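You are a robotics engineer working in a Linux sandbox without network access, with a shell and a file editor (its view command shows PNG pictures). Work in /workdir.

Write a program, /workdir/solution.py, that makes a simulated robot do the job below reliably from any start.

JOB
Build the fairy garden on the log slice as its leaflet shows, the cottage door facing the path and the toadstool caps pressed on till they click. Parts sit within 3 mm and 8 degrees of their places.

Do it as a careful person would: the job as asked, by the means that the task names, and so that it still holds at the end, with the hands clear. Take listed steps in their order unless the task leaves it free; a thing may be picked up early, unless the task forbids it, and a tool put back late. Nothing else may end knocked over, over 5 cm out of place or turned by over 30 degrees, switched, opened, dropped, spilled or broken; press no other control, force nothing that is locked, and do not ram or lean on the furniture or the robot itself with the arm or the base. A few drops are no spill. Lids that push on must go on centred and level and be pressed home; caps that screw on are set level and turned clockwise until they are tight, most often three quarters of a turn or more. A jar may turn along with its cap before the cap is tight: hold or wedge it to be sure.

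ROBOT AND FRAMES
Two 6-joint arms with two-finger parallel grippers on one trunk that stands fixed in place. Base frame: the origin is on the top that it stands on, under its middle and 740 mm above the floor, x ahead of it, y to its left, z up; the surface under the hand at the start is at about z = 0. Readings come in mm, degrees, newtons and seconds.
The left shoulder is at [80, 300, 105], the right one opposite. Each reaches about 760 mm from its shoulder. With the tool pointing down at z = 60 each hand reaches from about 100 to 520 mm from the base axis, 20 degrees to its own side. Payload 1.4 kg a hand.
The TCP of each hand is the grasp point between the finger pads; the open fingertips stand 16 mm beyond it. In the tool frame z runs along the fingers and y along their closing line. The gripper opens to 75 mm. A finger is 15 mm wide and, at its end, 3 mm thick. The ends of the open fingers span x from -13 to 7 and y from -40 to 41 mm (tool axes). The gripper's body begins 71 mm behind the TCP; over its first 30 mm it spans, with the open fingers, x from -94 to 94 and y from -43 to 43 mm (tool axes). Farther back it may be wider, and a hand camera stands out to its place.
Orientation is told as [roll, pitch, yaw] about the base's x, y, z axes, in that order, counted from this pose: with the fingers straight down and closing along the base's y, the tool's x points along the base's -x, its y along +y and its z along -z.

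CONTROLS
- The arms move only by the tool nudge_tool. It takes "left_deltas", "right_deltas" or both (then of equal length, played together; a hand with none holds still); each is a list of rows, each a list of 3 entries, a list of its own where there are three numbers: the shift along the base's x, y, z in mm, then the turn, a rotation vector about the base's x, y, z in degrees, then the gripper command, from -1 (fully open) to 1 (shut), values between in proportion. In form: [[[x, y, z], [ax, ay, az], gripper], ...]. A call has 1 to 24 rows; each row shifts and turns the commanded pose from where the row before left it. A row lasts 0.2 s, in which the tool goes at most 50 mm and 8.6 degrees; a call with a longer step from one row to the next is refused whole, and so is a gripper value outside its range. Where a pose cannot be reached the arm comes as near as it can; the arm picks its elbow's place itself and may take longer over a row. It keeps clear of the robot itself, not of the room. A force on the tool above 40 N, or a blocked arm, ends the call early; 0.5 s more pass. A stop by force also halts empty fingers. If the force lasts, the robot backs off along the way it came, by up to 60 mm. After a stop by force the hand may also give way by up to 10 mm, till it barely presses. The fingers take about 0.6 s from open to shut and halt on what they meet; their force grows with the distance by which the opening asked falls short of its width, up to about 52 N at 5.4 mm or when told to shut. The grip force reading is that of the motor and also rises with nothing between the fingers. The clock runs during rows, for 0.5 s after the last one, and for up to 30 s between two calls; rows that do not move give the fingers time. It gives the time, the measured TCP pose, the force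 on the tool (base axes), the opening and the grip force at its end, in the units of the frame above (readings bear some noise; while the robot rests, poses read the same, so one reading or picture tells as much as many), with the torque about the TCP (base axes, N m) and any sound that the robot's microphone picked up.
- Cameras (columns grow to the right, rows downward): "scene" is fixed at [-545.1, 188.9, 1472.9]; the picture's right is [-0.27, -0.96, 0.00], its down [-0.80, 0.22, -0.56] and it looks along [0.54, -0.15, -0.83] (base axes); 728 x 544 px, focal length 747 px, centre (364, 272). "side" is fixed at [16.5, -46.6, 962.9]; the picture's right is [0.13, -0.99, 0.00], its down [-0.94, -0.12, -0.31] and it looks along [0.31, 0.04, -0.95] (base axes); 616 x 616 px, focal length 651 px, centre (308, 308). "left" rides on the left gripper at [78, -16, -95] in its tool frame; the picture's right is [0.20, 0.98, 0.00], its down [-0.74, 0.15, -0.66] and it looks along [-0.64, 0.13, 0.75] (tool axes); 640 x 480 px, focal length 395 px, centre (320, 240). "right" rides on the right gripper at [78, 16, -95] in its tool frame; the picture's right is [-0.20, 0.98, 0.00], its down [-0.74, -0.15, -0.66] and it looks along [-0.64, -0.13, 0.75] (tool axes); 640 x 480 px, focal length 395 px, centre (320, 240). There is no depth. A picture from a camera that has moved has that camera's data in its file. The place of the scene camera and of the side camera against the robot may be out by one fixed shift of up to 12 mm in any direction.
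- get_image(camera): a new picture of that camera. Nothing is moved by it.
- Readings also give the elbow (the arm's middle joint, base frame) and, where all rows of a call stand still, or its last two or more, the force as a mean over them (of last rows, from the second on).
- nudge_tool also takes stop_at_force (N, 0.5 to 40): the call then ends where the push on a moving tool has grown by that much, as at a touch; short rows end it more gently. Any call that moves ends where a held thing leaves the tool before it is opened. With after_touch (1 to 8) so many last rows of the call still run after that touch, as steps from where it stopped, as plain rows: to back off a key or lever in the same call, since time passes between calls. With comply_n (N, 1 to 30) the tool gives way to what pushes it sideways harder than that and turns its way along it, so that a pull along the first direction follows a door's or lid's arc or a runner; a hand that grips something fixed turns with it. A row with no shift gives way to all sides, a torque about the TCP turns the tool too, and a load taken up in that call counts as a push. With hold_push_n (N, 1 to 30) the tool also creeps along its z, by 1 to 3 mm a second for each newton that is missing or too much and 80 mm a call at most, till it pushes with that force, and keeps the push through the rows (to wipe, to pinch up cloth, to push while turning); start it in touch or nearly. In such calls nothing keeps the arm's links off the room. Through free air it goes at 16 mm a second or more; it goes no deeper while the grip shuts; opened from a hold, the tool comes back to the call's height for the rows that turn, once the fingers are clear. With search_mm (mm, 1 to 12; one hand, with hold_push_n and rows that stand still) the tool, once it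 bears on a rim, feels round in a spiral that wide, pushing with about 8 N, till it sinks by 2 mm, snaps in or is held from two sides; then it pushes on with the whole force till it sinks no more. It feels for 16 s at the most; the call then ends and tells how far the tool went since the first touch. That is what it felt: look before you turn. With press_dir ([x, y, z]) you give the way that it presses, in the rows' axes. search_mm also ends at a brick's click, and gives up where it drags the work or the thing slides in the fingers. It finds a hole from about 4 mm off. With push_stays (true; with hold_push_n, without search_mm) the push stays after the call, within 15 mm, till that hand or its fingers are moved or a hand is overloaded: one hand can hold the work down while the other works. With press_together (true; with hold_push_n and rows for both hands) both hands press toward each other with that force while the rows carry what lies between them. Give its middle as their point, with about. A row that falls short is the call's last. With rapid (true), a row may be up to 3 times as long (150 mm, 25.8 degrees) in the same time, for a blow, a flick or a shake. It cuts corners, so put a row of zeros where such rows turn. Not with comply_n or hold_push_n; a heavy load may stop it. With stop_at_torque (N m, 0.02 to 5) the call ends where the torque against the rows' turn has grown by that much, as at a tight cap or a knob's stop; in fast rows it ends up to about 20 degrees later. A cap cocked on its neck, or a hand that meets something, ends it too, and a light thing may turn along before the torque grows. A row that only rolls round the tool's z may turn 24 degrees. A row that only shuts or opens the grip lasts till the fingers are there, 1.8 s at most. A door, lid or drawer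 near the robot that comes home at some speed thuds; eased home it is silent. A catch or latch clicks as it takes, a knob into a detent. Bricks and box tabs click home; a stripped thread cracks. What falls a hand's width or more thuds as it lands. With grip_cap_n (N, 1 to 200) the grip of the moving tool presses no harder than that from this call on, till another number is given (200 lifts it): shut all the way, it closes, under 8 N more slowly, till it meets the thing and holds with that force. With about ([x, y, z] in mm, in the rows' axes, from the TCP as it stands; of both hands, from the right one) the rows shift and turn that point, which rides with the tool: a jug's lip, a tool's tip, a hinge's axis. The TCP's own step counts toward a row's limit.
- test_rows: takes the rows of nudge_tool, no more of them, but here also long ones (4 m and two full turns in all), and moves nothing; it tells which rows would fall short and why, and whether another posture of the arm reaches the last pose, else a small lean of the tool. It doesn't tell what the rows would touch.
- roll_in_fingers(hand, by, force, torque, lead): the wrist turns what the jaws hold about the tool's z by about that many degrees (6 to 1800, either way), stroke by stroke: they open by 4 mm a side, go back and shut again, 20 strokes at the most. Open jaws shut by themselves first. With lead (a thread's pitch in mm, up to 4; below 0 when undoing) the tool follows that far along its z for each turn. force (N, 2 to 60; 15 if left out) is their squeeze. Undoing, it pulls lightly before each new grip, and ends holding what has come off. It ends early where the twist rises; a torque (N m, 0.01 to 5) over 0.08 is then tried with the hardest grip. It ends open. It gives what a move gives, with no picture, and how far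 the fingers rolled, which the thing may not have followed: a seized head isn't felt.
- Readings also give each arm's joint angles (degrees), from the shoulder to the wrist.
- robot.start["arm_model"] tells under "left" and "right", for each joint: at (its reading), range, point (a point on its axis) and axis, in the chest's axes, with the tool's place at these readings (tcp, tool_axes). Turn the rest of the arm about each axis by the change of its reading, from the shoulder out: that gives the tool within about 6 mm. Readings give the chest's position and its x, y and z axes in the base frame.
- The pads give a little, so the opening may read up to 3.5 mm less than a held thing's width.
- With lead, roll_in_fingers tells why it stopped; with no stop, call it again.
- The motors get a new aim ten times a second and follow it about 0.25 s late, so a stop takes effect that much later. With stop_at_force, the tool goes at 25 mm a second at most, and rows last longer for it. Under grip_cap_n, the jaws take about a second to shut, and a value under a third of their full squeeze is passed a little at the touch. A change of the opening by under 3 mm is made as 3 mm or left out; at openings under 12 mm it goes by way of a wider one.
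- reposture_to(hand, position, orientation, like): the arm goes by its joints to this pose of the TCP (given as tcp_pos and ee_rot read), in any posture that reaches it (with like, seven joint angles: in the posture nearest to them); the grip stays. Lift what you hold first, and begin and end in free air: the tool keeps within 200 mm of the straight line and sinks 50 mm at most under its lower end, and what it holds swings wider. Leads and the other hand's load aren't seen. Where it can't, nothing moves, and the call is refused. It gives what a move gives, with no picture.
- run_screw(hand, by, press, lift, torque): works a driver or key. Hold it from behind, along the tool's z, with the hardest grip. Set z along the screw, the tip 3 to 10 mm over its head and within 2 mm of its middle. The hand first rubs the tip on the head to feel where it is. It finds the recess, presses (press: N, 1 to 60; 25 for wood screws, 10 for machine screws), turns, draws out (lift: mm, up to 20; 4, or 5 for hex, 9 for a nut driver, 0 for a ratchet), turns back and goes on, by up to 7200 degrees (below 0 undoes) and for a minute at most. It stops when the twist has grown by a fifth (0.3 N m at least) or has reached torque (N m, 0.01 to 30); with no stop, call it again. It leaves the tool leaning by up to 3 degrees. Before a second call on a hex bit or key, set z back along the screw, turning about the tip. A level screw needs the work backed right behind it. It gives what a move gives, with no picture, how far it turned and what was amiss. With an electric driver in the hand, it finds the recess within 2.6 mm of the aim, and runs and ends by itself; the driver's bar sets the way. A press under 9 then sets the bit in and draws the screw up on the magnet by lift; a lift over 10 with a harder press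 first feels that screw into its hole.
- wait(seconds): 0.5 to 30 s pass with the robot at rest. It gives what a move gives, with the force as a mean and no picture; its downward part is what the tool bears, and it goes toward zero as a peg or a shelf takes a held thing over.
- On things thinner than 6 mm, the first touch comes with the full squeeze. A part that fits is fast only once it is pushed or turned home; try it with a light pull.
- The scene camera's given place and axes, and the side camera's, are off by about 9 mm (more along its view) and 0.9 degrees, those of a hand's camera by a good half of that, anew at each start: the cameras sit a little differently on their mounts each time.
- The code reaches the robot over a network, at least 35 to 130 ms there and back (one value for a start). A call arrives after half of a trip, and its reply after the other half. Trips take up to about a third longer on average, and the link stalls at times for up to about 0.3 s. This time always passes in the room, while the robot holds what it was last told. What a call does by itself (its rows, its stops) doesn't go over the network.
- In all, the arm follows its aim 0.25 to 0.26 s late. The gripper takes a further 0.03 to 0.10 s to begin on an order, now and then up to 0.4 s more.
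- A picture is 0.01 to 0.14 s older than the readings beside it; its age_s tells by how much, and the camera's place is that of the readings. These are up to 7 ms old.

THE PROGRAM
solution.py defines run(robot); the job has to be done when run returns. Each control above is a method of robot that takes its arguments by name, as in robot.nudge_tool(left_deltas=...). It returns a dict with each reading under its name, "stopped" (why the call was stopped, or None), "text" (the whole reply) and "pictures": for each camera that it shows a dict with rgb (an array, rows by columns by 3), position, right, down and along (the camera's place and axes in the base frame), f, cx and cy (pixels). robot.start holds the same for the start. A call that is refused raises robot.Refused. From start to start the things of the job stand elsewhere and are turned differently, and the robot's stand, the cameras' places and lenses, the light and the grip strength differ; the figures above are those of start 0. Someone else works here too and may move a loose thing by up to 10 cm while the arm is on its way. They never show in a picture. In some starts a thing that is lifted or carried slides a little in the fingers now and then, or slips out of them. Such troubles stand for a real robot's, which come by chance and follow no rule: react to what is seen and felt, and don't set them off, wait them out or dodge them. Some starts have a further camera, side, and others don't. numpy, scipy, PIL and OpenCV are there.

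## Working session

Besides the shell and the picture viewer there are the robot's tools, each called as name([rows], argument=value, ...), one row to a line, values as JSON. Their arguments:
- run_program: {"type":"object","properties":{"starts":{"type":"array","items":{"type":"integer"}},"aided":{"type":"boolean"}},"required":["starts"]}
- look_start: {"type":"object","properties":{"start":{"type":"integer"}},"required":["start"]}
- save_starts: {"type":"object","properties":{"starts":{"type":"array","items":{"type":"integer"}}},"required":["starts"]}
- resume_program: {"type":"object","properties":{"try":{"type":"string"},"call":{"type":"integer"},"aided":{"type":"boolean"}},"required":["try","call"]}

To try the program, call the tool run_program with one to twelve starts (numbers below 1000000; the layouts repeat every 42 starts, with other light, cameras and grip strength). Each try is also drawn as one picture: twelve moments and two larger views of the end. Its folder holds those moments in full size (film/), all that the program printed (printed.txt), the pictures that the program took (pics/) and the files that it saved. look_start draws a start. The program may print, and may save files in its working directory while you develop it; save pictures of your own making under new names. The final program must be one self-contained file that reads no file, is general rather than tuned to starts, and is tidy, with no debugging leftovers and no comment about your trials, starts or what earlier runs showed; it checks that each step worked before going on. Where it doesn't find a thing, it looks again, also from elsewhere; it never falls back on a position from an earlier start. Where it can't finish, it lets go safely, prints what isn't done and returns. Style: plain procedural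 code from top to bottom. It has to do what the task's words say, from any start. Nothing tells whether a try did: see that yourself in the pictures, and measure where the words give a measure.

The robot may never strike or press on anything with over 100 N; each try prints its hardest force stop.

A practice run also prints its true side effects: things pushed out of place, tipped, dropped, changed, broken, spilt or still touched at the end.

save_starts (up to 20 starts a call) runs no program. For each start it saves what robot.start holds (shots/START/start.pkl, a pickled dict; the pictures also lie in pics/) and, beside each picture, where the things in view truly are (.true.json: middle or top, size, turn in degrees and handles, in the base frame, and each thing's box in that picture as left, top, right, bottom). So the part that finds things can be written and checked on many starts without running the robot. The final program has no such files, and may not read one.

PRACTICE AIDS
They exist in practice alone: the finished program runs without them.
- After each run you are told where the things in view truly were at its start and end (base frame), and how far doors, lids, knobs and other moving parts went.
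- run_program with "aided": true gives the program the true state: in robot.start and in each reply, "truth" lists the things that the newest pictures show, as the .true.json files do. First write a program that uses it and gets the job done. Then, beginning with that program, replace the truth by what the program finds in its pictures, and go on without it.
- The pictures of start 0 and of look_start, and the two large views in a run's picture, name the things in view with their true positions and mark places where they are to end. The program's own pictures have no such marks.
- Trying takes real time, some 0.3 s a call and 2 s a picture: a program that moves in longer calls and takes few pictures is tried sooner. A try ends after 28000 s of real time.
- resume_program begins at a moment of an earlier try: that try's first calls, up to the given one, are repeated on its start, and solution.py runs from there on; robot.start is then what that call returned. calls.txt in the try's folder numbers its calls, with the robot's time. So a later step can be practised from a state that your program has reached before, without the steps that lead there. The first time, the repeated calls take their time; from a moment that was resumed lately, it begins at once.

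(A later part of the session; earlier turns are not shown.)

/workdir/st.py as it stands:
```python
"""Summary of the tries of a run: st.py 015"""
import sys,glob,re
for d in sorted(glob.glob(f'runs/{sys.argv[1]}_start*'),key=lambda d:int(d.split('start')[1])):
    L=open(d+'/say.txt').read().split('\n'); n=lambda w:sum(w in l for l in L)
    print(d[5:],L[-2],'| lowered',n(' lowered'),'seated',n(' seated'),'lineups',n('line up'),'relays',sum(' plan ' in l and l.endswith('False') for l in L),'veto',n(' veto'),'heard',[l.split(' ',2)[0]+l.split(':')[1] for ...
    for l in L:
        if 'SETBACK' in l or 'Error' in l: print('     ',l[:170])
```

```bash
cd /workdir && python st.py 017 && grep -n -B12 -A30 "held thing left" runs/017_start1/say.txt | cut -c1-260 | head -150
```

```text
017_start0 643 843s cpu 76.74 | lowered 14 seated 10 lineups 48 relays 0 veto 0 heard []
017_start1 1369 1409s cpu 224.46 | lowered 8 seated 6 lineups 32 relays 1 veto 248 heard []
      199 305s SETBACK a move of the left hand ended early: stopped in row 7 (left hand): the held thing left the tool; the commanded pose is now the measured one
      227 352s SETBACK the pot slipped out of the fingers
      271 428s SETBACK the roof isn't where it was
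      465 626s SETBACK the right arm found no free way
      940 649s SETBACK the left arm found no free way
      966 737s SETBACK no grasp was found for the stem
      1171 1061s SETBACK a move of the left hand ended early: stopped in row 7 (left hand): the held thing left the tool; the commanded pose is now the measured one
      1202 1118s SETBACK the cap slipped out of the fingers
      1261 1198s SETBACK no grasp was found for the cap
      1281 1237s SETBACK no grasp was found for the cap
      1306 1283s SETBACK no grasp was found for the cap
      1326 1324s SETBACK no grasp was found for the cap
      1344 1357s SETBACK no grasp was found for the cap
      1366 1398s SETBACK no grasp was found for the cap
017_start2 581 758s cpu 69.64 | lowered 13 seated 10 lineups 39 relays 0 veto 0 heard []
017_start3 693 907s cpu 84.6 | lowered 15 seated 11 lineups 44 relays 0 veto 0 heard []
      98 174s SETBACK the cottage isn't where it was
      362 491s SETBACK the slice isn't where it was
017_start4 801 1155s cpu 122.15 | lowered 15 seated 10 lineups 65 relays 2 veto 0 heard []
      409 622s SETBACK the slice isn't where it was
      456 691s SETBACK the slice isn't where it was
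017_start7 757 998s cpu 84.68 | lowered 18 seated 10 lineups 74 relays 0 veto 0 heard []
      307 432s SETBACK the stem isn't where it was
017_start8 648 900s cpu 80.16 | lowered 13 seated 10 lineups 51 relays 0 veto 0 heard []
      101 183s SETBACK the slice isn't where it was
017_start10 608 784s cpu 68.96 | lowered 13 seated 10 lineups 48 relays 0 veto 0 heard []
017_start11 685 916s cpu 72.86 | lowered 13 seated 10 lineups 61 relays 0 veto 0 heard []
      385 524s SETBACK the cap isn't where it was
017_start12 704 986s cpu 111.76 | lowered 13 seated 10 lineups 54 relays 1 veto 0 heard []
      259 379s SETBACK a move of the left hand ended early: out of reach
017_start15 913 1446s cpu 367.39 | lowered 13 seated 10 lineups 53 relays 2 veto 0 heard []
      85 159s SETBACK the cottage isn't where it was
      702 945s SETBACK no grasp was found for the cap
      823 1148s SETBACK no grasp was found for the stem
      861 1231s SETBACK no grasp was found for the stem
      878 1294s SETBACK no grasp was found for the stem
      895 1353s SETBACK no grasp was found for the stem
      911 1411s SETBACK no grasp was found for the stem
017_start19 766 1094s cpu 101.7 | lowered 15 seated 10 lineups 58 relays 1 veto 0 heard []
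      145 230s SETBACK the cottage isn't where it was
      384 569s SETBACK the slice isn't where it was
      532 781s SETBACK the cap isn't where it was
135-178 281s seated roof [0.62, 0.49, 1.32] 0.16 1.41
136-182 286s observe roof 0.55 0.61 1.0 497 [0.29, -0.54, 0.02, 0.61, 0.61, 2.63]
137-182 286s ====== pot (0, 52, 108, 0)
138-182 286s plan [484.92, 224.87, 17.05] left 0.67 16.5 21.0 [0.0, 0.0, 0.0] True
139-185 288s travel left [[31.0, 21.0, 64.0, 82.0, 99.0, 4.0], [9.0, 27.0, 83.0, 49.0, 86.0, -7.0]]
140-189 293s observe pot 0.91 0.98 1.0 179 [-0.05, -0.18, 0.13, -0.62, -1.6, 1.72]
141-192 296s observe pot 0.83 0.92 1.0 189 [0.01, 0.01, 0.36, -0.81, -2.33, 0.9]
142-194 299s gripped pot 16.5 15.4 [-0.21, 0.03, -0.4, -0.02, 0.17, -0.17]
143-197 302s follow [0.26, 0.92, 0.92]
144-197 302s load pot 0.92 156 [-0.08, -0.03, 0.04, -1.0, -0.32, 0.32] 15.4
145-197 302s ====== pot (0, 52, 108, 0)
146-198 302s travel left [[44.0, 18.0, 70.0, 71.0, 86.0, -6.0]]
147:199 305s SETBACK a move of the left hand ended early: stopped in row 7 (left hand): the held thing left the tool; the commanded pose is now the measured one
148-201 307s travel left [[71.0, 10.0, 82.0, 81.0, 121.0, -96.0]]
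149-207 316s travel left [[-20.0, -35.0, 95.0, 80.0, 90.0, 0.0]]
150-211 326s travel right [[8.0, -24.0, 83.0, 71.0, 83.0, 26.0], [29.0, 3.0, 82.0, 74.0, 63.0, 104.0]]
151-217 334s travel right [[-5.0, -20.0, 79.0, 69.0, 68.0, 42.0], [-20.0, -35.0, 95.0, 80.0, 90.0, 0.0]]
152-220 341s travel left [[22.0, 8.0, 81.0, 80.0, 61.0, 87.0]]
153-223 346s stock slice 0.59 [(0.64, 0.69), (0.64, 0.73), (0.63, 0.6)]
154-223 346s stock fence holder 0.65 [(0.8, 0.63)]
155-223 346s stock stem 0.58 [(0.66, 1.0)]
156-223 346s stock stem 0.59 [(0.65, 1.0), (0.62, 1.0)]
157-223 346s stock cap 0.54 [(0.62, 1.0)]
158-223 346s stock fence 0.49 [(0.57, 0.97)]
159-223 346s stock fence 0.63 [(0.73, 0.98)]
160-223 346s stock roof 0.61 [(0.64, 1.0), (0.61, 0.92), (0.68, 0.91)]
161-223 346s ====== pot (0, 52, 108, 0)
162-224 346s travel left [[46.0, 21.0, 66.0, 77.0, 102.0, 39.0]]
163-227 352s SETBACK the pot slipped out of the fingers
164-228 352s travel left [[27.0, 6.0, 79.0, 81.0, 68.0, 109.0]]
165-232 358s travel left [[-20.0, -35.0, 95.0, 80.0, 90.0, 0.0]]
166-235 363s travel right [[-4.0, -28.0, 91.0, 70.0, 66.0, 26.0], [25.0, 4.0, 87.0, 70.0, 57.0, 109.0]]
167-241 371s travel right [[27.0, -7.0, 87.0, 78.0, 59.0, 108.0], [-20.0, -35.0, 95.0, 80.0, 90.0, 0.0]]
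168-244 378s travel left [[72.0, 8.0, 83.0, 82.0, 122.0, -106.0]]
169-248 389s stock slice 0.62 [(0.68, 0.75), (0.66, 0.77), (0.64, 0.63)]
170-248 389s stock fence holder 0.6 [(0.84, 0.38)]
171-248 389s stock stem 0.1 [(0.13, 0.51)]
172-248 389s stock stem 0.62 [(0.72, 1.0)]
173-248 389s stock stem 0.6 [(0.67, 1.0), (0.63, 0.45)]
174-248 389s stock cap 0.49 [(0.56, 1.0)]
175-248 389s stock arch 0.42 [(0.48, 0.98)]
176-248 389s stock fence 0.49 [(0.56, 0.96)]
177-248 389s stock roof 0.57 [(0.61, 1.0), (0.59, 0.98), (0.61, 0.99)]
--
717-1146 1031s press 18.0 [-2.1, 0.1, 17.3] [1.15, 0.45, -0.02] [-0.06, 1.84, -4.15] [0.09, 0.81, -0.38, 0.59, 0.72, -0.06] [0.0, 5.71, 3.78, 2.51, 2.9, -0.06]
718-1151 1038s observe cap 0.46 0.8 1.0 123 [-0.05, -0.08, 2.08, 0.04, 0.05, 0.77]
719-1151 1038s ====== cap (-84, 6, 66, 0)
720-1151 1038s plan [387.91, 481.55, 9.5] left 1.24 32 15.0 [0.0, 0.0, 0.0] True
721-1154 1041s travel left [[-28.0, 24.0, 87.0, 78.0, 72.0, -78.0], [-30.0, 23.0, 91.0, 62.0, 75.0, -72.0]]
722-1159 1049s observe cap 0.73 0.9 1.0 121 [0.04, -0.03, 0.54, -0.55, -0.46, 1.33]
723-1162 1052s observe cap 0.69 0.86 1.0 129 [-0.29, -0.03, -0.42, 0.44, -1.74, 0.23]
724-1164 1055s gripped cap 32 31.4 [-0.25, 0.08, -0.27, -0.17, 0.42, -0.3]
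725-1167 1058s follow [0.43, 0.74, 0.69]
726-1167 1058s load cap 0.74 117 [0.02, 0.43, 0.01, -0.68, -0.16, -0.03] 31.4
727-1167 1058s ====== cap (-84, 6, 66, 0)
728-1169 1058s travel left [[-30.0, 22.0, 86.0, 68.0, 75.0, -72.0], [30.0, 19.0, 81.0, 74.0, 74.0, -65.0]]
729:1171 1061s SETBACK a move of the left hand ended early: stopped in row 7 (left hand): the held thing left the tool; the commanded pose is now the measured one
730-1173 1063s travel left [[13.0, 4.0, 84.0, 82.0, 70.0, 106.0]]
731-1178 1072s travel left [[53.0, 7.0, 89.0, 77.0, 113.0, -86.0]]
732-1184 1086s travel left [[-20.0, -35.0, 95.0, 80.0, 90.0, 0.0]]
733-1188 1095s travel right [[7.0, -24.0, 82.0, 73.0, 82.0, 47.0], [39.0, 31.0, 57.0, 75.0, 68.0, 108.0]]
734-1193 1103s stock slice 0.59 [(0.62, 0.7), (0.64, 0.66), (0.65, 0.45)]
735-1193 1103s stock fence holder 0.48 [(0.66, 0.41)]
736-1193 1103s stock peg holder 0.46 [(0.6, 0.48)]
737-1193 1103s stock cap 0.6 [(0.64, 1.0), (0.65, 1.0)]
738-1193 1103s stock fence 0.4 [(0.5, 0.55)]
739-1193 1103s stock lantern 0.29 [(0.37, 0.52)]
740-1193 1103s stock roof 0.52 [(0.55, 0.39), (0.65, 0.51)]
741-1193 1103s stock pot 0.5 [(0.66, 0.5)]
742-1193 1103s stock stem 0.52 [(0.49, 1.0), (0.56, 1.0), (0.58, 1.0)]
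743-1193 1103s stock stem 0.44 [(0.51, 0.98)]
744-1193 1103s stock cap 0.55 [(0.71, 0.91), (0.47, 0.99), (0.56, 0.71)]
745-1193 1103s ====== cap (-84, 6, 66, 0)
746-1195 1103s travel right [[-5.0, -32.0, 88.0, 83.0, 88.0, 8.0], [-20.0, -35.0, 95.0, 80.0, 90.0, 0.0]]
747-1198 1110s travel left [[30.0, 19.0, 81.0, 74.0, 74.0, -65.0]]
748-1202 1118s SETBACK the cap slipped out of the fingers
749-1204 1120s travel left [[66.0, 11.0, 94.0, 79.0, 129.0, -78.0]]
750-1208 1125s travel left [[-20.0, -35.0, 95.0, 80.0, 90.0, 0.0]]
751-1212 1134s travel right [[3.0, -29.0, 88.0, 69.0, 75.0, 4.0], [39.0, 22.0, 70.0, 64.0, 68.0, 94.0]]
752-1218 1142s travel right [[2.0, -27.0, 86.0, 77.0, 90.0, 22.0], [-20.0, -35.0, 95.0, 80.0, 90.0, 0.0]]
753-1221 1149s travel left [[10.0, 8.0, 87.0, 80.0, 66.0, 107.0]]
754-1224 1155s stock slice 0.58 [(0.62, 0.52), (0.67, 0.48), (0.63, 0.6)]
755-1224 1155s stock peg holder 0.47 [(0.6, 0.55)]
756-1224 1155s stock cap 0.57 [(0.65, 1.0), (0.59, 1.0)]
757-1224 1155s stock roof 0.6 [(0.6, 0.56), (0.74, 0.6)]
758-1224 1155s stock pot 0.43 [(0.53, 1.0), (0.33, 0.34)]
759-1224 1155s stock stem 0.55 [(0.56, 1.0), (0.6, 1.0), (0.57, 1.0)]
```

View /workdir/runs/017_start1/film.png

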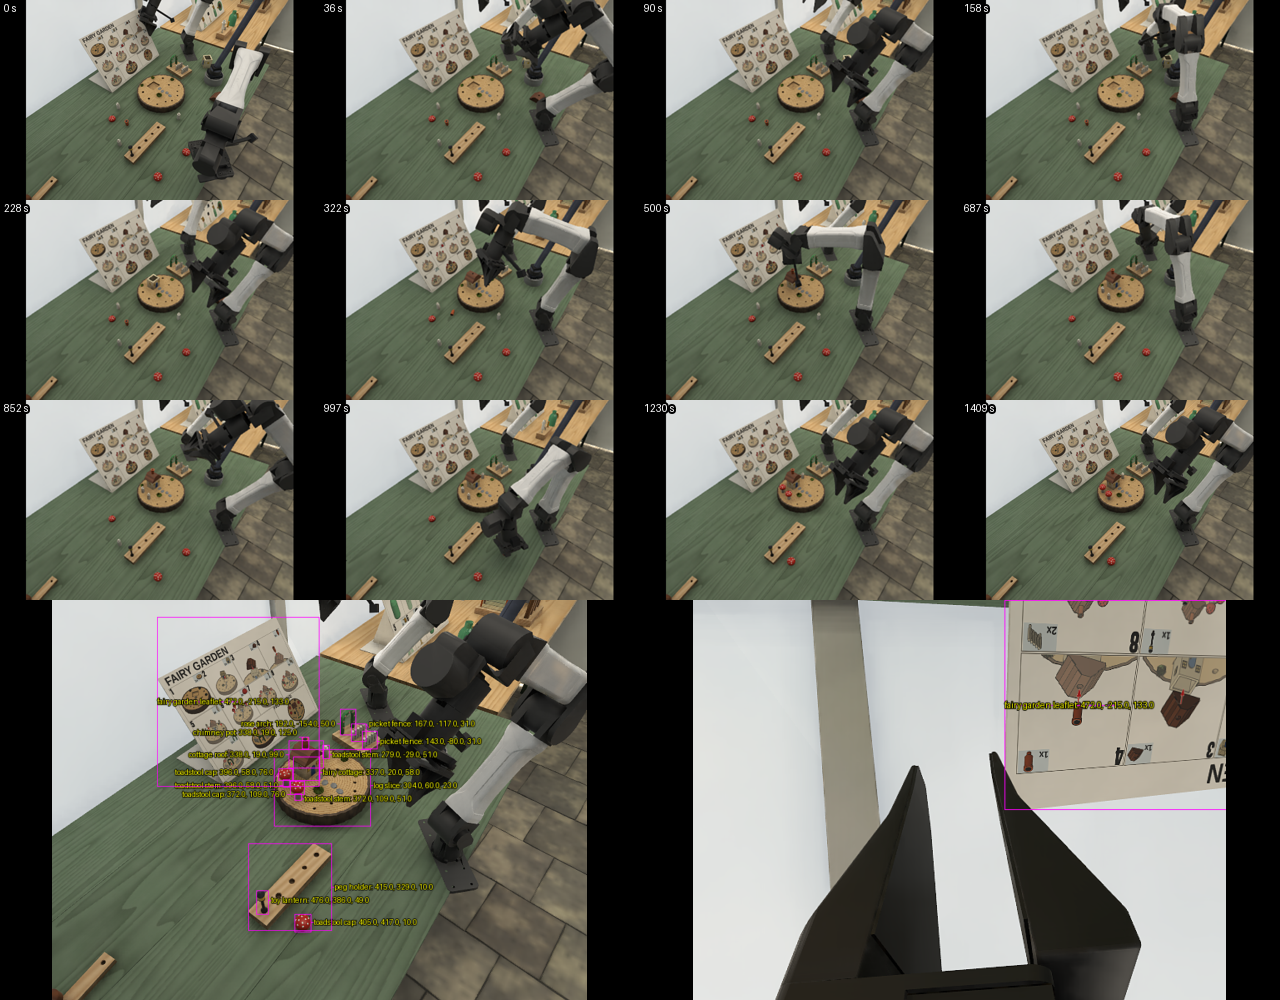

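```bash
cd /workdir && sed -n 178,260p runs/017_start1/say.txt | cut -c1-220; echo ......; sed -n 760,800p runs/017_start1/say.txt | cut -c1-220
```

```text
248 389s stem [(0.04, 273.0, -28.0), (-0.0, 391.0, 58.0), (-0.02, 368.0, 109.0)]
248 389s stem [(0.73, 69.0, -201.0), (0.7, 295.0, 67.0), (0.67, 278.0, 78.0), (0.65, 266.0, 103.0), (0.51, 387.0, -164.0), (0.28, 577.0, -162.0)]
248 389s choose [0.42, 0.38, 0.19, 0.1, 0.11] [[71.0, -71.0, -68.0], [71.0, 71.0, 68.0], [0.0, 0.0, 0.0], [92.0, -12.0, -12.0], [16.0, 123.0, 116.0]]
248 389s confirm stem [47.98, -202.03, 8.0] 0.42 [0.54]
248 389s pot [(0.17, 350.0, 273.0), (0.11, 334.0, 19.0), (0.0, 382.0, 301.0), (0.0, 413.0, 329.0), (0.0, 444.0, 357.0), (0.0, 475.0, 386.0)]
248 389s pot [(0.72, 451.0, 140.0), (0.35, 487.0, -216.0), (0.34, 449.0, -177.0), (0.3, 566.0, 169.0), (0.25, 332.0, -277.0), (0.19, 312.0, -309.0)]
248 389s choose [0.69, 0.2, 0.21, 0.17] [[15.0, 116.0, 122.0], [-180.0, -0.0, -0.0], [82.0, -34.0, -36.0], [87.0, 0.0, 0.0]]
248 389s confirm pot [455.17, 156.41, 7.8] 0.7 [0.81]
248 389s ====== pot (0, 52, 108, 0)
248 389s plan [455.17, 156.41, 7.8] left 5.19 16.5 -33.0 [0.0, 0.0, 0.0] True
251 395s travel left [[0.0, 46.0, 61.0, 84.0, 57.0, 68.0], [0.0, 47.0, 66.0, 79.0, 57.0, 68.0]]
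257 410s observe pot 0.89 0.95 1.0 141 [-0.09, 0.05, -1.1, -2.34, -1.37, 0.47]
260 413s observe pot 0.89 0.94 1.0 148 [-0.05, 0.03, -0.39, -0.9, -0.81, 0.2]
262 416s gripped pot 16.5 15.4 [0.27, 0.01, 0.36, 1.1, -0.09, 0.07]
265 419s follow [0.28, 0.85, 0.85]
265 419s load pot 0.85 141 [0.15, 0.07, -0.12, 1.02, -0.34, 0.19] 15.4
265 419s ====== pot (0, 52, 108, 0)
267 419s travel left [[21.0, 7.0, 87.0, 43.0, 88.0, 22.0], [49.0, -11.0, 115.0, 23.0, 100.0, 9.0]]
271 428s follow [0.87, 0.87, 0.87]
271 428s load pot 0.87 140 [0.0, -0.0, -0.0, 0.0, -0.0, 0.0] 15.4
271 428s observe roof 0.18 0.26 0.23 177 [0.17, 0.09, 0.09, 4.38, 1.05, 3.43]
271 428s SETBACK the roof isn't where it was
272 428s travel left [[22.0, 2.0, 89.0, 73.0, 62.0, 94.0]]
277 436s travel left [[-20.0, -35.0, 95.0, 80.0, 90.0, 0.0]]
280 441s travel right [[17.0, -15.0, 91.0, 80.0, 66.0, 93.0], [26.0, -5.0, 96.0, 63.0, 58.0, 102.0]]
286 449s travel right [[73.0, 7.0, 83.0, 73.0, 120.0, -91.0]]
291 463s stock slice 0.61 [(0.66, 0.75), (0.64, 0.64), (0.66, 0.72)]
291 463s stock fence holder 0.65 [(0.81, 0.58)]
291 463s stock peg holder 0.62 [(0.72, 0.92)]
291 463s stock stem 0.56 [(0.7, 0.6)]
291 463s stock stem 0.64 [(0.65, 1.0), (0.65, 1.0), (0.77, 0.58)]
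291 463s stock cap 0.4 [(0.46, 1.0)]
291 463s stock cap 0.57 [(0.59, 1.0), (0.63, 0.87), (0.59, 0.49)]
291 463s stock fence 0.58 [(0.61, 0.97), (0.67, 0.72)]
291 463s stock fence 0.66 [(0.76, 0.98)]
291 463s stock lantern 0.6 [(0.72, 0.75)]
291 463s stock roof 0.57 [(0.63, 1.0), (0.57, 1.0), (0.6, 0.83)]
291 463s ====== pot (0, 52, 108, 0)
293 463s travel right [[61.0, -8.0, 74.0, 70.0, 119.0, -90.0], [-20.0, -35.0, 95.0, 80.0, 90.0, 0.0]]
297 474s travel left [[29.0, 5.0, 95.0, 50.0, 41.0, -52.0]]
301 482s follow [0.88, 0.88, 0.87]
301 482s load pot 0.88 140 [-0.0, 0.0, 0.0, 0.0, 0.0, 0.0] 15.4
301 482s observe roof 0.58 0.63 0.33 187 [0.06, -0.61, 0.15, -0.53, 2.25, 2.54]
301 482s line up [0.13, -0.27, 26.09] 7.84
304 485s follow [0.84, 0.87, 0.87]
304 485s load pot 0.84 141 [-0.0, 0.0, 0.0, 0.0, 0.0, 0.0] 15.4
304 485s observe roof 0.36 0.55 0.68 335 [0.14, 0.05, -0.48, -0.22, -1.48, 1.86]
304 485s line up [0.22, 1.78, 0.82] 1.83
307 487s follow [0.87, 0.88, 0.88]
307 487s load pot 0.87 139 [-0.0, 0.0, 0.0, 0.0, 0.0, 0.0] 15.4
307 487s observe roof 0.39 0.57 0.69 308 [0.04, 0.08, -0.28, 0.14, -0.78, 1.22]
307 487s line up [-0.13, 1.2, 0.08] 1.21
310 490s follow [0.87, 0.87, 0.88]
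310 490s load pot 0.87 139 [-0.0, 0.0, 0.0, 0.0, 0.0, 0.0] 15.4
310 490s observe roof 0.38 0.54 0.69 338 [0.13, 0.1, -0.17, 0.1, -0.29, 1.22]
310 490s line up [0.0, 0.01, -0.03] 0.02
311 491s lowered [0.45, -1.36, 2.79] [0.3, -0.1, 0.6]
312 492s press 6.0 [0.1, -0.7, 6.6] [0.95, 0.49, 0.18] [0.02, 1.49, -4.99] [0.04, 0.52, 0.03, 0.46, 0.6, -0.15] [0.0, 1.74, 1.53, 2.96, 3.62, -0.03]
313 493s pressed [0.22, -1.34, 0.04] [0.1, 1.4, 0.5]
315 494s follow [0.87, 0.87, 0.89]
315 494s load pot 0.87 109 [-0.0, 0.0, 0.0, 0.0, 0.0, 0.0] 15.4
315 494s observe roof 0.42 0.6 0.85 358 [0.26, -0.0, 0.04, 0.32, -0.09, 0.81]
315 494s seated pot [-0.09, -1.38, 0.17] 1.37 0.18
319 500s observe pot 0.78 0.88 0.89 184 [-0.12, -0.1, 0.53, 0.46, 0.68, 0.6]
319 500s ====== stem (-70, 60, 27, 0)
319 500s plan [248.87, 231.17, 23.5] left 1.21 16 -3.0 [0.0, 0.0, 0.0] True
322 503s travel left [[32.0, -14.0, 113.0, 57.0, 91.0, -78.0], [34.0, -15.0, 129.0, 66.0, 91.0, -87.0]]
326 510s observe stem 0.76 0.81 1.0 153 [-0.11, -0.07, -0.78, -0.25, 0.02, 1.68]
329 513s observe stem 0.7 0.76 1.0 180 [-0.18, 0.05, -0.19, -0.04, 0.76, 1.53]
331 516s gripped stem 16 14.7 [0.28, 0.08, -0.05, -0.64, 0.31, -0.3]
334 519s follow [0.36, 0.73, 0.73]
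334 519s load stem 0.73 158 [-0.32, 0.56, -0.01, -0.81, -0.51, 0.9] 14.7
334 519s ====== stem (-70, 60, 27, 0)
336 519s travel left [[31.0, 17.0, 83.0, 72.0, 98.0, 91.0], [28.0, 29.0, 72.0, 78.0, 86.0, 98.0]]
341 531s follow [0.7, 0.68, 0.71]
341 531s load stem 0.7 158 [-0.0, 0.0, -0.0, 0.0, -0.0, 0.0] 14.7
341 531s observe slice 0.7 0.86 0.26 148 [0.0, -0.03, 0.05, 0.36, -0.64, 0.23]
341 531s line up [1.41, 0.13, 27.93] 8.51
344 534s follow [0.74, 0.72, 0.74]
344 534s load stem 0.74 159 [-0.0, -0.0, -0.0, -0.0, 0.0, -0.0] 14.7
344 534s observe slice 0.74 0.94 0.24 78 [0.02, -0.12, -0.06, 0.31, -0.43, 0.03]
344 534s line up [0.14, 0.16, -1.88] 0.61
345 535s lowered [0.31, 0.04, 2.32] [-0.1, 0.5, -0.5]
......
1224 1155s stock stem 0.48 [(0.55, 0.99)]
1224 1155s stock cap 0.55 [(0.54, 1.0), (0.52, 0.9), (0.72, 0.7)]
1224 1155s cap [(0.73, 389.0, 58.0), (0.17, 273.0, -27.0), (0.08, 367.0, 107.0)]
1224 1155s cap [(0.54, 468.0, -214.0), (0.34, 204.0, 137.0), (0.33, 570.0, -96.0), (0.33, 394.0, 131.0), (0.33, 356.0, 166.0), (0.3, 272.0, 176.0)]
1224 1155s choose [0.21, 0.22] [[-180.0, -0.0, -0.0], [0.0, 0.0, 0.0]]
1224 1155s confirm cap [474.16, -224.75, 9.5] 0.25 [0.31]
1224 1155s ====== cap (-84, 6, 66, 0)
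1224 1155s plan [552.67, 175.91, 9.5] left 2.15 32 -9.0 [0.0, 0.0, 0.0] True
1226 1159s travel left [[6.0, 52.0, 46.0, 79.0, 80.0, 109.0]]
1229 1163s observe cap 0.65 0.85 1.0 112 [0.04, -0.08, -1.05, 0.45, -0.94, 0.27]
1232 1166s observe cap 0.67 0.85 1.0 131 [-0.03, -0.01, 0.45, -0.03, -1.41, -0.2]
1234 1169s gripped cap 32 31.4 [-0.08, 0.02, -0.17, 0.74, 1.22, -0.06]
1237 1172s follow [0.54, 0.92, 0.92]
1237 1172s load cap 0.92 119 [0.08, 0.42, -0.0, -0.3, -0.37, -0.23] 31.4
1237 1172s ====== cap (-84, 6, 66, 0)
1238 1172s travel left [[20.0, 14.0, 90.0, 74.0, 80.0, 105.0]]
1241 1176s follow [0.76, 0.78, 0.77]
1241 1176s load cap 0.76 119 [0.0, -0.0, -0.0, -0.0, -0.0, -0.0] 31.4
1241 1176s observe slice 0.59 0.67 0.33 351 [0.02, 0.01, -0.1, -0.52, -0.75, -0.14]
1241 1176s line up [1.74, 1.35, 25.45] 7.99
1244 1179s follow [0.76, 0.78, 0.78]
1244 1179s load cap 0.76 119 [0.0, -0.0, -0.0, -0.0, -0.0, -0.0] 31.4
1244 1179s observe slice 0.55 0.63 0.31 372 [-0.0, 0.02, 0.01, -0.4, -0.47, -0.07]
1244 1179s line up [-1.81, -0.73, 2.24] 2.13
1247 1181s follow [0.75, 0.77, 0.77]
1247 1181s load cap 0.75 119 [0.0, -0.0, -0.0, -0.0, -0.0, -0.0] 31.4
1247 1181s observe slice 0.54 0.62 0.31 362 [-0.09, 0.0, 0.14, 0.69, 0.23, -0.04]
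1247 1181s line up [-1.0, -1.35, 0.16] 1.77
1250 1183s follow [0.79, 0.77, 0.77]
1250 1183s load cap 0.79 119 [-0.0, -0.0, -0.0, -0.0, 0.0, -0.0] 31.4
1250 1183s observe slice 0.54 0.61 0.31 367 [-0.15, 0.03, 0.05, 0.29, 0.51, -0.17]
1250 1183s line up [-0.39, -0.06, -0.22] 0.42
1251 1184s lowered [0.51, -0.16, 2.78] [-0.4, -0.6, 0.3]
1252 1186s press 6.0 [-0.3, 0.1, 7.2] [0.51, 0.05, -0.02] [-0.08, 0.92, -1.86] [0.07, 0.16, 0.09, -0.03, 0.46, 0.04] [0.0, 1.64, 1.24, 0.75, 2.83, 0.01]
1253 1187s pressed [0.8, -0.69, 2.57] [0.5, -0.7, 1.5]
1254 1188s press 6.0 [0.7, -0.7, 7.3] [0.49, -0.05, 0.0] [0.12, 1.51, -1.55] [-0.02, 0.06, 0.14, -0.07, 0.48, -0.04] [0.0, 1.65, 1.24, 0.76, 2.84, 0.01]
1255 1190s press 12.0 [-0.9, -0.9, 12.9] [0.83, 0.32, -0.17] [-0.37, 1.93, -2.55] [0.02, 0.4, -0.15, 0.37, 0.67, -0.18] [0.0, 3.29, 2.47, 1.52, 5.69, 0.03]
1256 1191s heard : snap
1256 1191s press 18.0 [-1.1, -0.4, 19.5] [1.05, 0.49, -0.0] [-0.66, 2.35, -4.63] [0.05, 0.53, 0.1, 0.19, 0.81, 0.01] [0.0, 4.94, 3.71, 2.28, 8.53, 0.04]
1261 1198s observe cap 0.64 0.85 1.0 115 [0.0, -0.01, -2.15, -0.31, -0.6, 1.44]
1261 1198s ====== cap (76, 52, 66, 0)
```

```bash
cd /workdir && for s in 3 4 7 8 11 12 19; do echo "#### $s"; grep -B5 SETBACK runs/017_start$s/say.txt | cut -c1-170; done
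```

```text
#### 3
91 156s door [0.21, 0.0, 0.04, -3.58]
91 156s ====== cottage (0, 52, 28, 0)
91 156s plan [135.82, -378.17, 30.05] right 7.85 50 16.65 [0.0, 22.0, 0.0] True
94 167s travel right [[-51.0, -9.0, 111.0, 81.0, 84.0, -20.0], [-72.0, -27.0, 133.0, 81.0, 65.0, -56.0]]
98 174s observe cottage -0.02 0.12 0.86 445 [0.06, -0.01, -0.18, 2.53, 5.2, 1.36]
98 174s SETBACK the cottage isn't where it was
--
359 489s press 6.0 [-1.0, 0.4, 8.1] [0.0, -0.0, -0.1] [-0.5, -0.58, -0.5] [-0.13, -0.06, 0.18, -0.11, -0.01, -0.03] [0.0, 1.34, 1.3, 1.35, 0.22, -0.01]
360 490s pressed [0.28, -0.19, 0.28] [1.1, 0.5, 1.4]
362 491s follow [0.64, 0.65, 0.66]
362 491s load stem 0.64 160 [0.0, -0.0, -0.0, 0.0, -0.0, 0.0] 14.8
362 491s observe slice 0.25 0.31 0.34 149 [0.12, -0.2, 0.09, -0.07, -1.07, 1.34]
362 491s SETBACK the slice isn't where it was
#### 4
406 620s press 6.0 [2.5, 1.3, 4.4] [-1.16, 0.8, -0.72] [-0.09, -2.42, -10.07] [0.1, 1.04, 0.37, -0.16, 1.11, -0.12] [0.0, 1.91, 1.71, 5.5, 2.21, -0.11]
407 621s pressed [1.11, 1.69, 0.96] [1.3, 0.6, -0.6]
409 622s follow [0.76, 0.8, 0.8]
409 622s load stem 0.76 113 [0.0, 0.0, -0.0, 0.0, 0.0, 0.0] 14.4
409 622s observe slice 0.15 0.42 0.47 272 [-0.38, 0.18, 0.01, 2.56, -0.61, 5.37]
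409 622s SETBACK the slice isn't where it was
--
453 689s press 6.0 [-1.3, -0.5, 9.9] [-0.56, 0.73, 0.23] [-0.19, -1.29, -6.08] [-0.26, 0.81, 0.02, 0.09, -0.41, -0.29] [0.0, 1.96, 1.89, 6.96, 0.16, -0.15]
454 690s pressed [0.31, 1.01, -0.12] [0.7, 0.7, -0.6]
456 691s follow [0.84, 0.9, 0.89]
456 691s load stem 0.9 47 [-0.01, -0.14, 0.01, 0.14, 0.02, 0.01] 14.4
456 691s observe slice 0.06 0.19 0.4 204 [-0.3, 0.15, 0.06, 0.97, -1.12, -6.68]
456 691s SETBACK the slice isn't where it was
#### 7
298 414s ====== stem (76, 52, 27, 0)
298 414s plan [424.23, 212.75, 23.5] right 2.67 16 45.0 [0.0, 0.0, 0.0] True
300 417s travel left [[-20.0, -35.0, 95.0, 80.0, 90.0, 0.0]]
303 423s travel right [[23.0, 12.0, 56.0, 69.0, 91.0, 5.0], [55.0, 57.0, 40.0, 42.0, 100.0, 13.0]]
307 432s observe stem -0.02 0.16 0.95 217 [0.05, 0.24, 0.09, -0.03, -3.49, 0.52]
307 432s SETBACK the stem isn't where it was
#### 8
94 172s ====== cottage (0, 52, 28, 0)
96 172s travel left [[39.0, 29.0, 59.0, 73.0, 101.0, 48.0], [41.0, 34.0, 60.0, 72.0, 102.0, 43.0]]
101 183s follow [0.55, 0.59, 0.59, 0.27, 0.3, 0.28, 0.31, 0.47, 0.6, 0.39, 0.32, 0.3, 0.48, 0.36, 0.27]
101 183s load cottage 0.55 478 [-0.0, -0.0, -0.0, 0.0, 0.0, 0.0] 49.1
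101 183s observe slice 0.14 0.18 0.32 89 [0.09, -0.13, -0.57, 5.25, -3.23, 0.69]
101 183s SETBACK the slice isn't where it was
#### 11
378 516s observe cap 0.53 0.82 1.0 123 [-0.16, -0.07, -1.06, 0.03, 0.35, 0.7]
378 516s ====== cap (-84, 6, 66, 0)
378 516s plan [499.26, 214.68, 9.5] left 0.46 32 9.0 [0.0, 0.0, 0.0] True
381 518s travel left [[35.0, 26.0, 71.0, 65.0, 73.0, -17.0], [11.0, 42.0, 61.0, 65.0, 89.0, -0.0]]
385 524s observe cap -0.0 0.07 1.0 121 [-0.0, 0.0, -0.01, -0.35, -0.03, -0.2]
385 524s SETBACK the cap isn't where it was
#### 12
250 361s ====== stem (-84, 6, 27, 0)
250 361s plan [55.97, 131.88, 23.5] left 0.99 16 21.0 [0.0, 0.0, 0.0] True
252 369s travel left [[94.0, -37.0, 139.0, 51.0, 95.0, 18.0]]
255 374s observe stem 0.54 0.61 1.0 203 [0.01, -0.23, -3.61, -1.2, -0.95, 2.38]
258 377s observe stem 0.28 0.33 0.94 196 [0.44, -1.25, 0.08, -2.01, -0.55, 0.18]
259 379s SETBACK a move of the left hand ended early: out of reach
#### 19
142 228s observe cottage 0.12 0.8 0.35 77 [0.3, -0.1, 0.08, 0.73, 0.81, 0.33]
142 228s line up [-0.52, 1.39, 0.59] 1.59
145 230s follow [0.86, 0.86, 0.87]
145 230s load roof 0.86 374 [0.0, -0.0, -0.0, 0.0, -0.0, 0.0] 53.6
145 230s observe cottage 0.07 0.42 0.36 79 [0.29, -0.13, -0.23, 0.15, 2.13, 1.17]
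145 230s SETBACK the cottage isn't where it was
--
381 567s observe slice 0.3 0.58 0.34 81 [-0.53, 0.18, 0.05, 0.28, 0.49, 0.7]
381 567s line up [-0.25, -0.34, -2.09] 0.78
384 569s follow [0.74, 0.77, 0.76]
384 569s load stem 0.74 168 [0.0, 0.0, 0.0, 0.0, -0.0, 0.0] 14.0
384 569s observe slice 0.25 0.47 0.32 85 [-0.04, -0.21, 0.12, -0.75, 0.5, 0.1]
384 569s SETBACK the slice isn't where it was
--
521 763s ====== cap (76, 52, 66, 0)
521 763s plan [50.57, 158.7, 9.5] left 3.36 32 -9.0 [0.0, 0.0, 0.0] True
524 766s travel right [[26.0, -23.0, 93.0, 80.0, 87.0, -23.0], [-20.0, -35.0, 95.0, 80.0, 90.0, 0.0]]
528 773s travel left [[84.0, -16.0, 121.0, 71.0, 87.0, 8.0], [84.0, -9.0, 130.0, 69.0, 86.0, 8.0]]
532 781s observe cap -0.0 0.06 1.0 123 [0.0, 0.0, 0.02, -0.19, 0.05, -0.04]
532 781s SETBACK the cap isn't where it was
```

```bash
cd /workdir && grep -v -E "line up|follow|load |travel|press|observe|lowered|seated|gripped" runs/017_start15/say.txt | cut -c1-200 | sed -n 28,130p
```

```text
78 117s choose [0.39, 0.18, 0.16, 0.07, 0.1] [[0.0, 0.0, 0.0], [43.0, 104.0, 99.0], [91.0, -24.0, -23.0], [71.0, 71.0, 68.0], [78.0, -60.0, -57.0]]
78 117s confirm stem [251.14, 253.52, 23.5] 0.43 [0.36, 0.33, 0.36, 0.57, 0.49, 0.55, 0.47]
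78 117s cap [(0.05, 395.0, -41.0), (0.03, 389.0, -190.0), (0.02, 342.0, -29.0)]
78 117s cap [(0.66, 322.0, 104.0), (0.6, 386.0, 101.0), (0.58, 310.0, 308.0), (0.25, 603.0, 745.0), (0.23, -78.0, 103.0), (0.22, -120.0, -105.0), (0.17, -111.0, -456.0), (0.16, -71.0, 443.0)]
78 117s choose [0.38, 0.54] [[-180.0, -0.0, -0.0], [0.0, 0.0, 0.0]]
78 117s confirm cap [325.03, 103.35, 9.5] 0.49 [0.52, 0.46, 0.53, 0.59, 0.4, 0.44, 0.6, 0.42]
78 117s choose [0.59, 0.45] [[0.0, 0.0, 0.0], [-180.0, -0.0, -0.0]]
78 117s confirm cap [384.11, 103.61, 9.5] 0.52 [0.56, 0.5, 0.59, 0.56, 0.59, 0.52, 0.43, 0.48]
78 117s choose [0.51, 0.42] [[0.0, 0.0, 0.0], [-180.0, -0.0, -0.0]]
78 117s confirm cap [306.32, 310.17, 9.5] 0.46 [0.53, 0.35, 0.49, 0.43, 0.46, 0.44, 0.6]
78 117s arch [(0.56, 525.0, -311.0), (0.05, 483.0, -306.0), (-0.0, 247.0, -112.0), (-0.02, 435.0, -301.0)]
78 117s confirm arch [522.88, -311.03, 49.5] 0.39 [0.44, 0.37, 0.33, 0.36, 0.44, 0.43, 0.42, 0.42]
78 117s fence [(0.85, 480.0, -307.0), (0.85, 436.0, -304.0), (0.01, 524.0, -311.0), (0.0, 277.0, -47.0), (-0.01, 277.0, -179.0)]
78 117s confirm fence [479.42, -307.43, 32.25] 0.5 [0.66, 0.61, 0.58, 0.6, 0.55, 0.41, 0.37, 0.27]
78 117s confirm fence [436.45, -304.04, 32.25] 0.57 [0.65, 0.66, 0.63, 0.6, 0.64, 0.59, 0.42, 0.47]
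78 117s lantern [(0.77, 172.0, 234.0), (0.04, 184.0, 65.0), (0.03, 177.0, 149.0), (0.03, 181.0, 108.0), (0.02, 330.0, -169.0), (-0.0, 175.0, 192.0)]
78 117s confirm lantern [172.27, 233.84, 49.25] 0.62 [0.63, 0.64, 0.73, 0.58, 0.59]
78 117s pot [(0.21, 173.0, 232.0), (0.12, 394.0, -111.0), (0.01, 183.0, 66.0), (0.01, 174.0, 192.0), (-0.0, 177.0, 150.0), (-0.01, 180.0, 108.0)]
78 117s pot [(0.69, 302.0, 239.0), (0.35, 369.0, 541.0), (0.34, 606.0, 757.0), (0.33, 425.0, 546.0), (0.27, 597.0, 20.0), (0.2, 588.0, -111.0)]
78 117s choose [0.65, 0.21, 0.14, 0.19, 0.1] [[0.0, 0.0, 0.0], [-180.0, -0.0, -0.0], [78.0, -45.0, -48.0], [51.0, 88.0, 93.0], [29.0, -107.0, -113.0]]
78 117s confirm pot [299.72, 240.22, 17.05] 0.56 [0.63, 0.63, 0.61, 0.56, 0.6, 0.51, 0.48]
78 117s found [('slice', [337.0, -113.0, 26.0]), ('fence holder', [482.0, -306.0, 10.0]), ('peg holder', [177.0, 150.0, 10.0]), ('cottage', [165.0, -279.0, 30.0]), ('roof', [310.0, -448.0, 19.0]), ('s
78 117s ====== cottage (0, 52, 28, 0)
78 117s door [0.2, 0.0, -6.05, 0.0]
78 117s ====== cottage (0, 52, 28, 0)
78 117s plan [164.85, -278.5, 30.05] right 3.83 50 -21.0 [0.0, 0.0, 0.0] False
85 159s SETBACK the cottage isn't where it was
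106 201s stock slice 0.58 [(0.68, 0.38), (0.74, 0.33)]
106 201s stock cottage -0.0 [(-0.0, 1.0), (-0.0, 1.0), (-0.0, 1.0)]
106 201s stock roof 0.57 [(0.58, 1.0), (0.64, 1.0)]
106 201s stock fence 0.23 [(0.32, 0.4)]
106 201s stock fence 0.37 [(0.44, 0.79)]
106 201s cottage [(0.0, 389.0, -112.0)]
106 201s cottage [(0.77, 211.0, -358.0), (0.46, -93.0, -301.0), (0.44, 84.0, -760.0), (0.4, -61.0, -689.0), (0.38, -65.0, -698.0), (0.34, 156.0, -785.0)]
106 201s choose [0.52, 0.22, 0.31, 0.2, 0.25] [[0.0, 0.0, 45.0], [0.0, 0.0, -30.0], [-69.0, 166.0, -0.0], [42.0, -101.0, -101.0], [88.0, 24.0, 24.0]]
106 201s confirm cottage [201.66, -349.22, 30.05] 0.57 [0.49, 0.71, 0.58]
106 201s ====== cottage (0, 52, 28, 0)
106 201s door [0.2, -0.33, -4.01, 0.0]
106 201s ====== cottage (0, 52, 28, 0)
106 201s plan [201.66, -349.22, 30.05] right 2.15 44 -6.0 [0.0, 0.0, 0.0] True
122 229s ====== cottage (0, 52, 28, 0)
144 254s ====== roof (0, 52, 80, 0)
144 254s door [0.2, 0.0, 0.1, -0.06]
151 268s door [1.9, 0.0, 0.1, -0.06]
151 268s ====== roof (0, 52, 80, 0)
151 268s plan [310.15, -449.06, 19.2] right 1.07 54.6 18.0 [0.0, 0.0, 0.0] True
167 290s ====== roof (0, 52, 80, 0)
191 317s ====== pot (0, 52, 108, 0)
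191 317s plan [300.71, 239.65, 17.05] left 1.81 16.5 33.0 [0.0, 0.0, 0.0] True
206 340s ====== pot (0, 52, 108, 0)
237 372s ====== stem (-70, 60, 27, 0)
237 372s plan [248.22, 49.15, 23.5] right 1.07 16 -3.0 [0.0, 0.0, 0.0] True
255 406s ====== stem (-70, 60, 27, 0)
280 430s ====== stem (-84, 6, 27, 0)
280 430s plan [240.13, 139.77, 23.5] right 0.54 16 12.0 [0.0, 0.0, 0.0] True
295 449s ====== stem (-84, 6, 27, 0)
317 472s ====== stem (76, 52, 27, 0)
317 472s plan [248.76, 255.2, 23.5] right 1.74 16 33.0 [0.0, 0.0, 0.0] True
332 489s ====== stem (76, 52, 27, 0)
351 514s ====== cap (-70, 60, 66, 0)
351 514s plan [324.59, 105.55, 9.5] right 0.76 32 18.0 [0.0, 0.0, 0.0] True
367 538s ====== cap (-70, 60, 66, 0)
385 556s heard : snap
390 563s ====== cap (-84, 6, 66, 0)
390 563s plan [383.96, 106.01, 9.5] right 0.67 32 18.0 [0.0, 0.0, 0.0] True
405 580s ====== cap (-84, 6, 66, 0)
418 594s heard : snap
423 601s ====== cap (76, 52, 66, 0)
423 601s plan [304.35, 311.87, 9.5] left 0.42 32 6.0 [0.0, 0.0, 0.0] False
451 643s ====== cap (76, 52, 66, 0)
451 643s plan [140.11, -29.93, 9.5] right 0.53 32 12.0 [0.0, 0.0, 0.0] True
467 668s ====== cap (76, 52, 66, 0)
491 694s heard : snap
496 701s ====== lantern (56, -6, 27, 0)
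496 701s plan [170.46, 235.36, 49.25] right 1.39 15.5 33.0 [0.0, 0.0, 0.0] True
513 722s ====== lantern (56, -6, 27, 0)
540 751s ====== fence (-66, -59, 27, -28)
540 751s plan [438.09, -300.35, 32.25] right 0.54 6.8 6.0 [0.0, 0.0, 0.0] True
555 767s ====== fence (-66, -59, 27, -28)
582 796s ====== fence (66, -59, 27, 28)
582 796s plan [481.6, -303.6, 32.25] right 0.53 52 12.0 [0.0, 0.0, 0.0] True
597 816s ====== fence (66, -59, 27, 28)
624 843s ====== arch (0, -88, 27, 0)
624 843s plan [525.34, -306.66, 49.5] right 0.65 52 15.0 [0.0, 0.0, 0.0] True
639 861s ====== arch (0, -88, 27, 0)
696 937s stock slice 0.47 [(0.58, 0.41), (0.47, 0.38), (0.54, 0.4)]
696 937s stock roof 0.58 [(0.58, 0.72), (0.56, 0.79), (0.78, 0.46)]
696 937s stock pot 0.52 [(0.61, 1.0), (0.56, 1.0), (0.44, 0.52)]
696 937s stock cap 0.42 [(0.48, 1.0), (0.4, 0.45)]
696 937s stock cap 0.41 [(0.4, 0.89), (0.49, 0.9)]
696 937s stock cap 0.12 [(0.15, 0.5)]
696 937s stock lantern 0.66 [(0.72, 1.0), (0.69, 1.0)]
696 937s stock fence 0.63 [(0.66, 0.98), (0.68, 0.87), (0.71, 0.39)]
696 937s stock fence 0.62 [(0.67, 0.88), (0.69, 0.61)]
696 937s stock arch 0.54 [(0.59, 1.0), (0.56, 0.77), (0.56, 0.73)]
696 937s cap [(0.66, 341.0, -30.0), (0.64, 398.0, -39.0), (0.47, 390.0, -186.0)]
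696 937s confirm cap [389.97, -185.7, 75.5] 0.02 [0.2]
696 937s cap [(0.47, 340.0, 8.0), (0.33, 227.0, -59.0), (0.33, 232.0, -170.0), (0.33, 308.0, -231.0), (0.24, 270.0, -10.0), (0.21, 585.0, -4.0)]
702 945s cap [(0.68, 398.0, -39.0), (0.67, 341.0, -30.0), (0.47, 390.0, -186.0)]
702 945s confirm cap [389.96, -185.68, 75.5] 0.02 [0.2]
702 945s cap [(0.61, 650.0, -51.0), (0.47, 648.0, -232.0), (0.34, 645.0, -228.0), (0.25, 935.0, -582.0), (0.15, 910.0, -51.0), (0.11, 851.0, -434.0)]
702 945s choose [0.28, 0.21] [[0.0, 0.0, 0.0], [-180.0, -0.0, -0.0]]
702 945s confirm cap [648.68, -50.13, 9.5] 0.23 [0.26]
```

```bash
cd /workdir && grep -v -E "line up|follow|load |press|lowered|seated|gripped" runs/017_start1/say.txt | awk '$1>380 && $1<970' | cut -c1-330 | awk '/veto/{n++; if(n>3 && n%40) next} {print}' | head -60
```

```text
382 576s observe slice 0.43 0.62 0.41 470 [-0.22, 0.2, 0.11, 0.27, 0.14, 0.46]
385 578s observe slice 0.43 0.63 0.41 471 [-0.21, 0.17, 0.16, 0.55, 0.23, 0.46]
390 583s observe slice 0.45 0.61 0.42 413 [-0.13, 0.15, 0.06, 0.4, 0.72, 0.82]
394 588s observe stem 0.61 0.66 0.94 169 [-0.13, -0.04, 3.16, 0.14, 1.02, 0.8]
394 588s ====== stem (76, 52, 27, 0)
394 588s plan [48.35, -201.96, 8.0] right 16.23 15 -8.36 [22.0, 0.0, 0.0] False
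396 620s travel left [[-20.0, -35.0, 95.0, 80.0, 90.0, 0.0]]
401 626s veto right [[-19.92, -34.62, 94.09, 80.33, 90.51, 0.37], [16.19, -21.91, 95.21, 81.0, 69.41, -38.74], [112.37, -30.31, 126.56, 79.42, 91.53, -48.72], [112.89, -15.84, 134.62, 73.29, 83.91, -47.27]] right hand would fall short: row 23, 24 (row 23: the arm would meet the robot's body; short by 3.0 mm and 1.0 degrees; no c
404 626s veto right [[-19.92, -34.62, 94.09, 80.33, 90.51, 0.37], [22.97, -24.9, 95.19, 76.98, 87.99, -36.4], [112.89, -17.11, 129.7, 79.48, 83.91, -47.27], [112.89, -15.84, 134.62, 73.29, 83.91, -47.27]] right hand would fall short: row 22, 23, 24 (row 22: the arm would meet the robot's body; short by 3.0 mm and 0.0 degrees; no
407 626s veto right [[-19.92, -34.62, 94.09, 80.33, 90.51, 0.37], [-2.21, -28.66, 88.35, 76.06, 94.55, -3.56], [91.78, -38.1, 127.96, 73.4, 93.99, -17.99], [112.89, -15.84, 134.62, 73.29, 83.91, -47.27]] right hand would fall short: row 23, 24 (row 23: the arm would meet the robot's body; short by 4.0 mm and 2.0 degrees; no clea
465 626s SETBACK the right arm found no free way
466 626s travel left [[76.0, 29.0, 69.0, 68.0, 66.0, 105.0]]
504 649s veto left [[75.54, 28.91, 69.23, 68.02, 66.83, 104.82], [93.54, 0.09, 55.39, 67.59, 116.13, -109.84], [101.88, 28.92, 55.76, 79.85, 106.17, -100.83]] left hand would fall short: row 23, 24 (row 23: the arm would meet the other arm; short by 25.0 mm and 4.0 degrees; no clear posture reaches the last pose from here; it do
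585 649s veto left [[75.54, 28.91, 69.23, 68.02, 66.83, 104.82], [80.7, -18.11, 73.87, 80.38, 87.65, -16.61], [101.88, 28.92, 55.76, 79.85, 106.17, -100.83]] left hand would fall short: row 23, 24 (row 23: the arm would meet the other arm; short by 9.0 mm and 3.0 degrees; no clear posture reaches the last pose from here; it does
672 649s veto left [[75.54, 28.91, 69.23, 68.02, 66.83, 104.82], [75.54, -19.02, 88.56, 77.01, 84.21, 104.82], [97.85, 28.89, 57.14, 71.85, 112.24, -90.26]] left hand would fall short: row 23, 24 (row 23: the arm would meet the other arm; short by 3.0 mm and 2.0 degrees; no clear posture reaches the last pose from here; it does 
759 649s veto left [[75.54, 28.91, 69.23, 68.02, 66.83, 104.82], [75.81, -16.2, 89.0, 82.77, 96.99, -59.18], [101.88, 28.92, 55.76, 79.85, 106.17, -100.83]] left hand would fall short: row 23, 24 (row 23: the arm would meet the other arm; short by 8.0 mm and 2.0 degrees; no clear posture reaches the last pose from here; it does 
840 649s veto left [[75.54, 28.91, 69.23, 68.02, 66.83, 104.82], [101.88, 12.94, 65.57, 79.88, 102.13, -100.83], [103.55, 27.08, 66.65, 72.37, 96.54, -96.76]] left hand would fall short: row 23, 24 (row 23: the arm would meet the other arm; short by 10.0 mm and 1.0 degrees; no clear posture reaches the last pose from here; it do
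923 649s veto left [[75.54, 28.91, 69.23, 68.02, 66.83, 104.82], [96.65, -22.56, 83.29, 82.4, 100.37, -97.92], [103.55, 27.08, 66.65, 72.37, 96.54, -96.76]] left hand would fall short: row 24 (row 24: the arm would meet the other arm; short by 15.0 mm and 1.0 degrees; no clear posture reaches the last pose from here; it does wit
940 649s SETBACK the left arm found no free way
942 692s travel left [[70.0, 36.0, 62.0, 74.0, 56.0, 95.0]]
946 695s travel left [[94.0, 18.0, 64.0, 75.0, 97.0, -111.0]]
952 708s travel left [[70.0, 18.0, 97.0, 42.0, 56.0, 105.0]]
957 722s stock fence holder 0.64 [(0.88, 0.4), (0.63, 0.31)]
957 722s stock fence 0.59 [(0.68, 0.98)]
957 722s stock fence 0.5 [(0.32, 0.93), (0.62, 0.98), (0.77, 0.43)]
957 722s stock stem 0.08 [(0.08, 1.0), (0.1, 1.0), (0.07, 1.0)]
957 722s stem [(0.0, 392.0, 58.0), (0.0, 368.0, 109.0), (0.0, 274.0, -28.0)]
957 722s stem [(0.8, -17.0, -47.0), (0.65, -60.0, -366.0), (0.57, -8.0, -488.0), (0.55, 62.0, -428.0), (0.52, 334.0, -217.0), (0.39, 252.0, -291.0)]
957 722s choose [0.17, 0.21, 0.15, 0.05] [[54.0, 93.0, 89.0], [84.0, -48.0, -46.0], [0.0, 0.0, 0.0], [63.0, -83.0, -78.0]]
957 722s confirm stem [-39.76, -355.44, 8.0] 0.2 [0.25]
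957 722s choose [0.08, 0.14, 0.08, 0.07] [[84.0, -48.0, -46.0], [54.0, 93.0, 89.0], [78.0, 60.0, 57.0], [30.0, -114.0, -108.0]]
957 722s confirm stem [-28.23, -500.63, 8.0] 0.03 [0.04]
957 722s choose [0.17, 0.2, 0.15, 0.06, 0.05] [[91.0, -24.0, -23.0], [30.0, 114.0, 108.0], [0.0, 0.0, 0.0], [84.0, 48.0, 46.0], [54.0, -93.0, -89.0]]
957 722s confirm stem [51.38, -444.63, 8.0] 0.2 [0.26]
957 722s choose [0.15, 0.13, 0.08, 0.09] [[88.0, -36.0, -34.0], [43.0, 104.0, 99.0], [93.0, 0.0, 0.0], [0.0, -131.0, -124.0]]
957 722s confirm stem [317.76, -233.1, 8.0] 0.14 [0.17, 0.13]
957 722s choose [0.16, 0.16, 0.13, 0.1, 0.11] [[0.0, 0.0, 0.0], [88.0, 36.0, 34.0], [43.0, -104.0, -99.0], [91.0, -24.0, -23.0], [30.0, 114.0, 108.0]]
957 722s confirm stem [251.94, -290.73, 23.5] 0.1 [0.1, 0.13]
958 722s travel left [[-20.0, -35.0, 95.0, 80.0, 90.0, 0.0]]
962 730s travel right [[22.0, -23.0, 101.0, 83.0, 81.0, 55.0], [69.0, -16.0, 112.0, 80.0, 65.0, 75.0]]
966 737s stem [(0.0, 392.0, 58.0), (0.0, 368.0, 109.0), (0.0, 274.0, -28.0)]
966 737s stem [(0.83, 18.0, -39.0), (0.67, -62.0, -367.0), (0.54, 42.0, -465.0), (0.52, 334.0, -217.0), (0.38, 248.0, 113.0), (0.37, 250.0, -290.0)]
966 737s choose [0.29, 0.24, 0.15, 0.05] [[54.0, 93.0, 89.0], [84.0, -48.0, -46.0], [0.0, 0.0, 0.0], [63.0, -83.0, -78.0]]
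966 737s confirm stem [-44.37, -359.7, 8.0] 0.29 [0.37]
966 737s ====== stem (76, 52, 27, 0)
966 737s SETBACK no grasp was found for the stem
968 737s travel right [[-14.0, -31.0, 88.0, 78.0, 90.0, 2.0], [-20.0, -35.0, 95.0, 80.0, 90.0, 0.0]]
```

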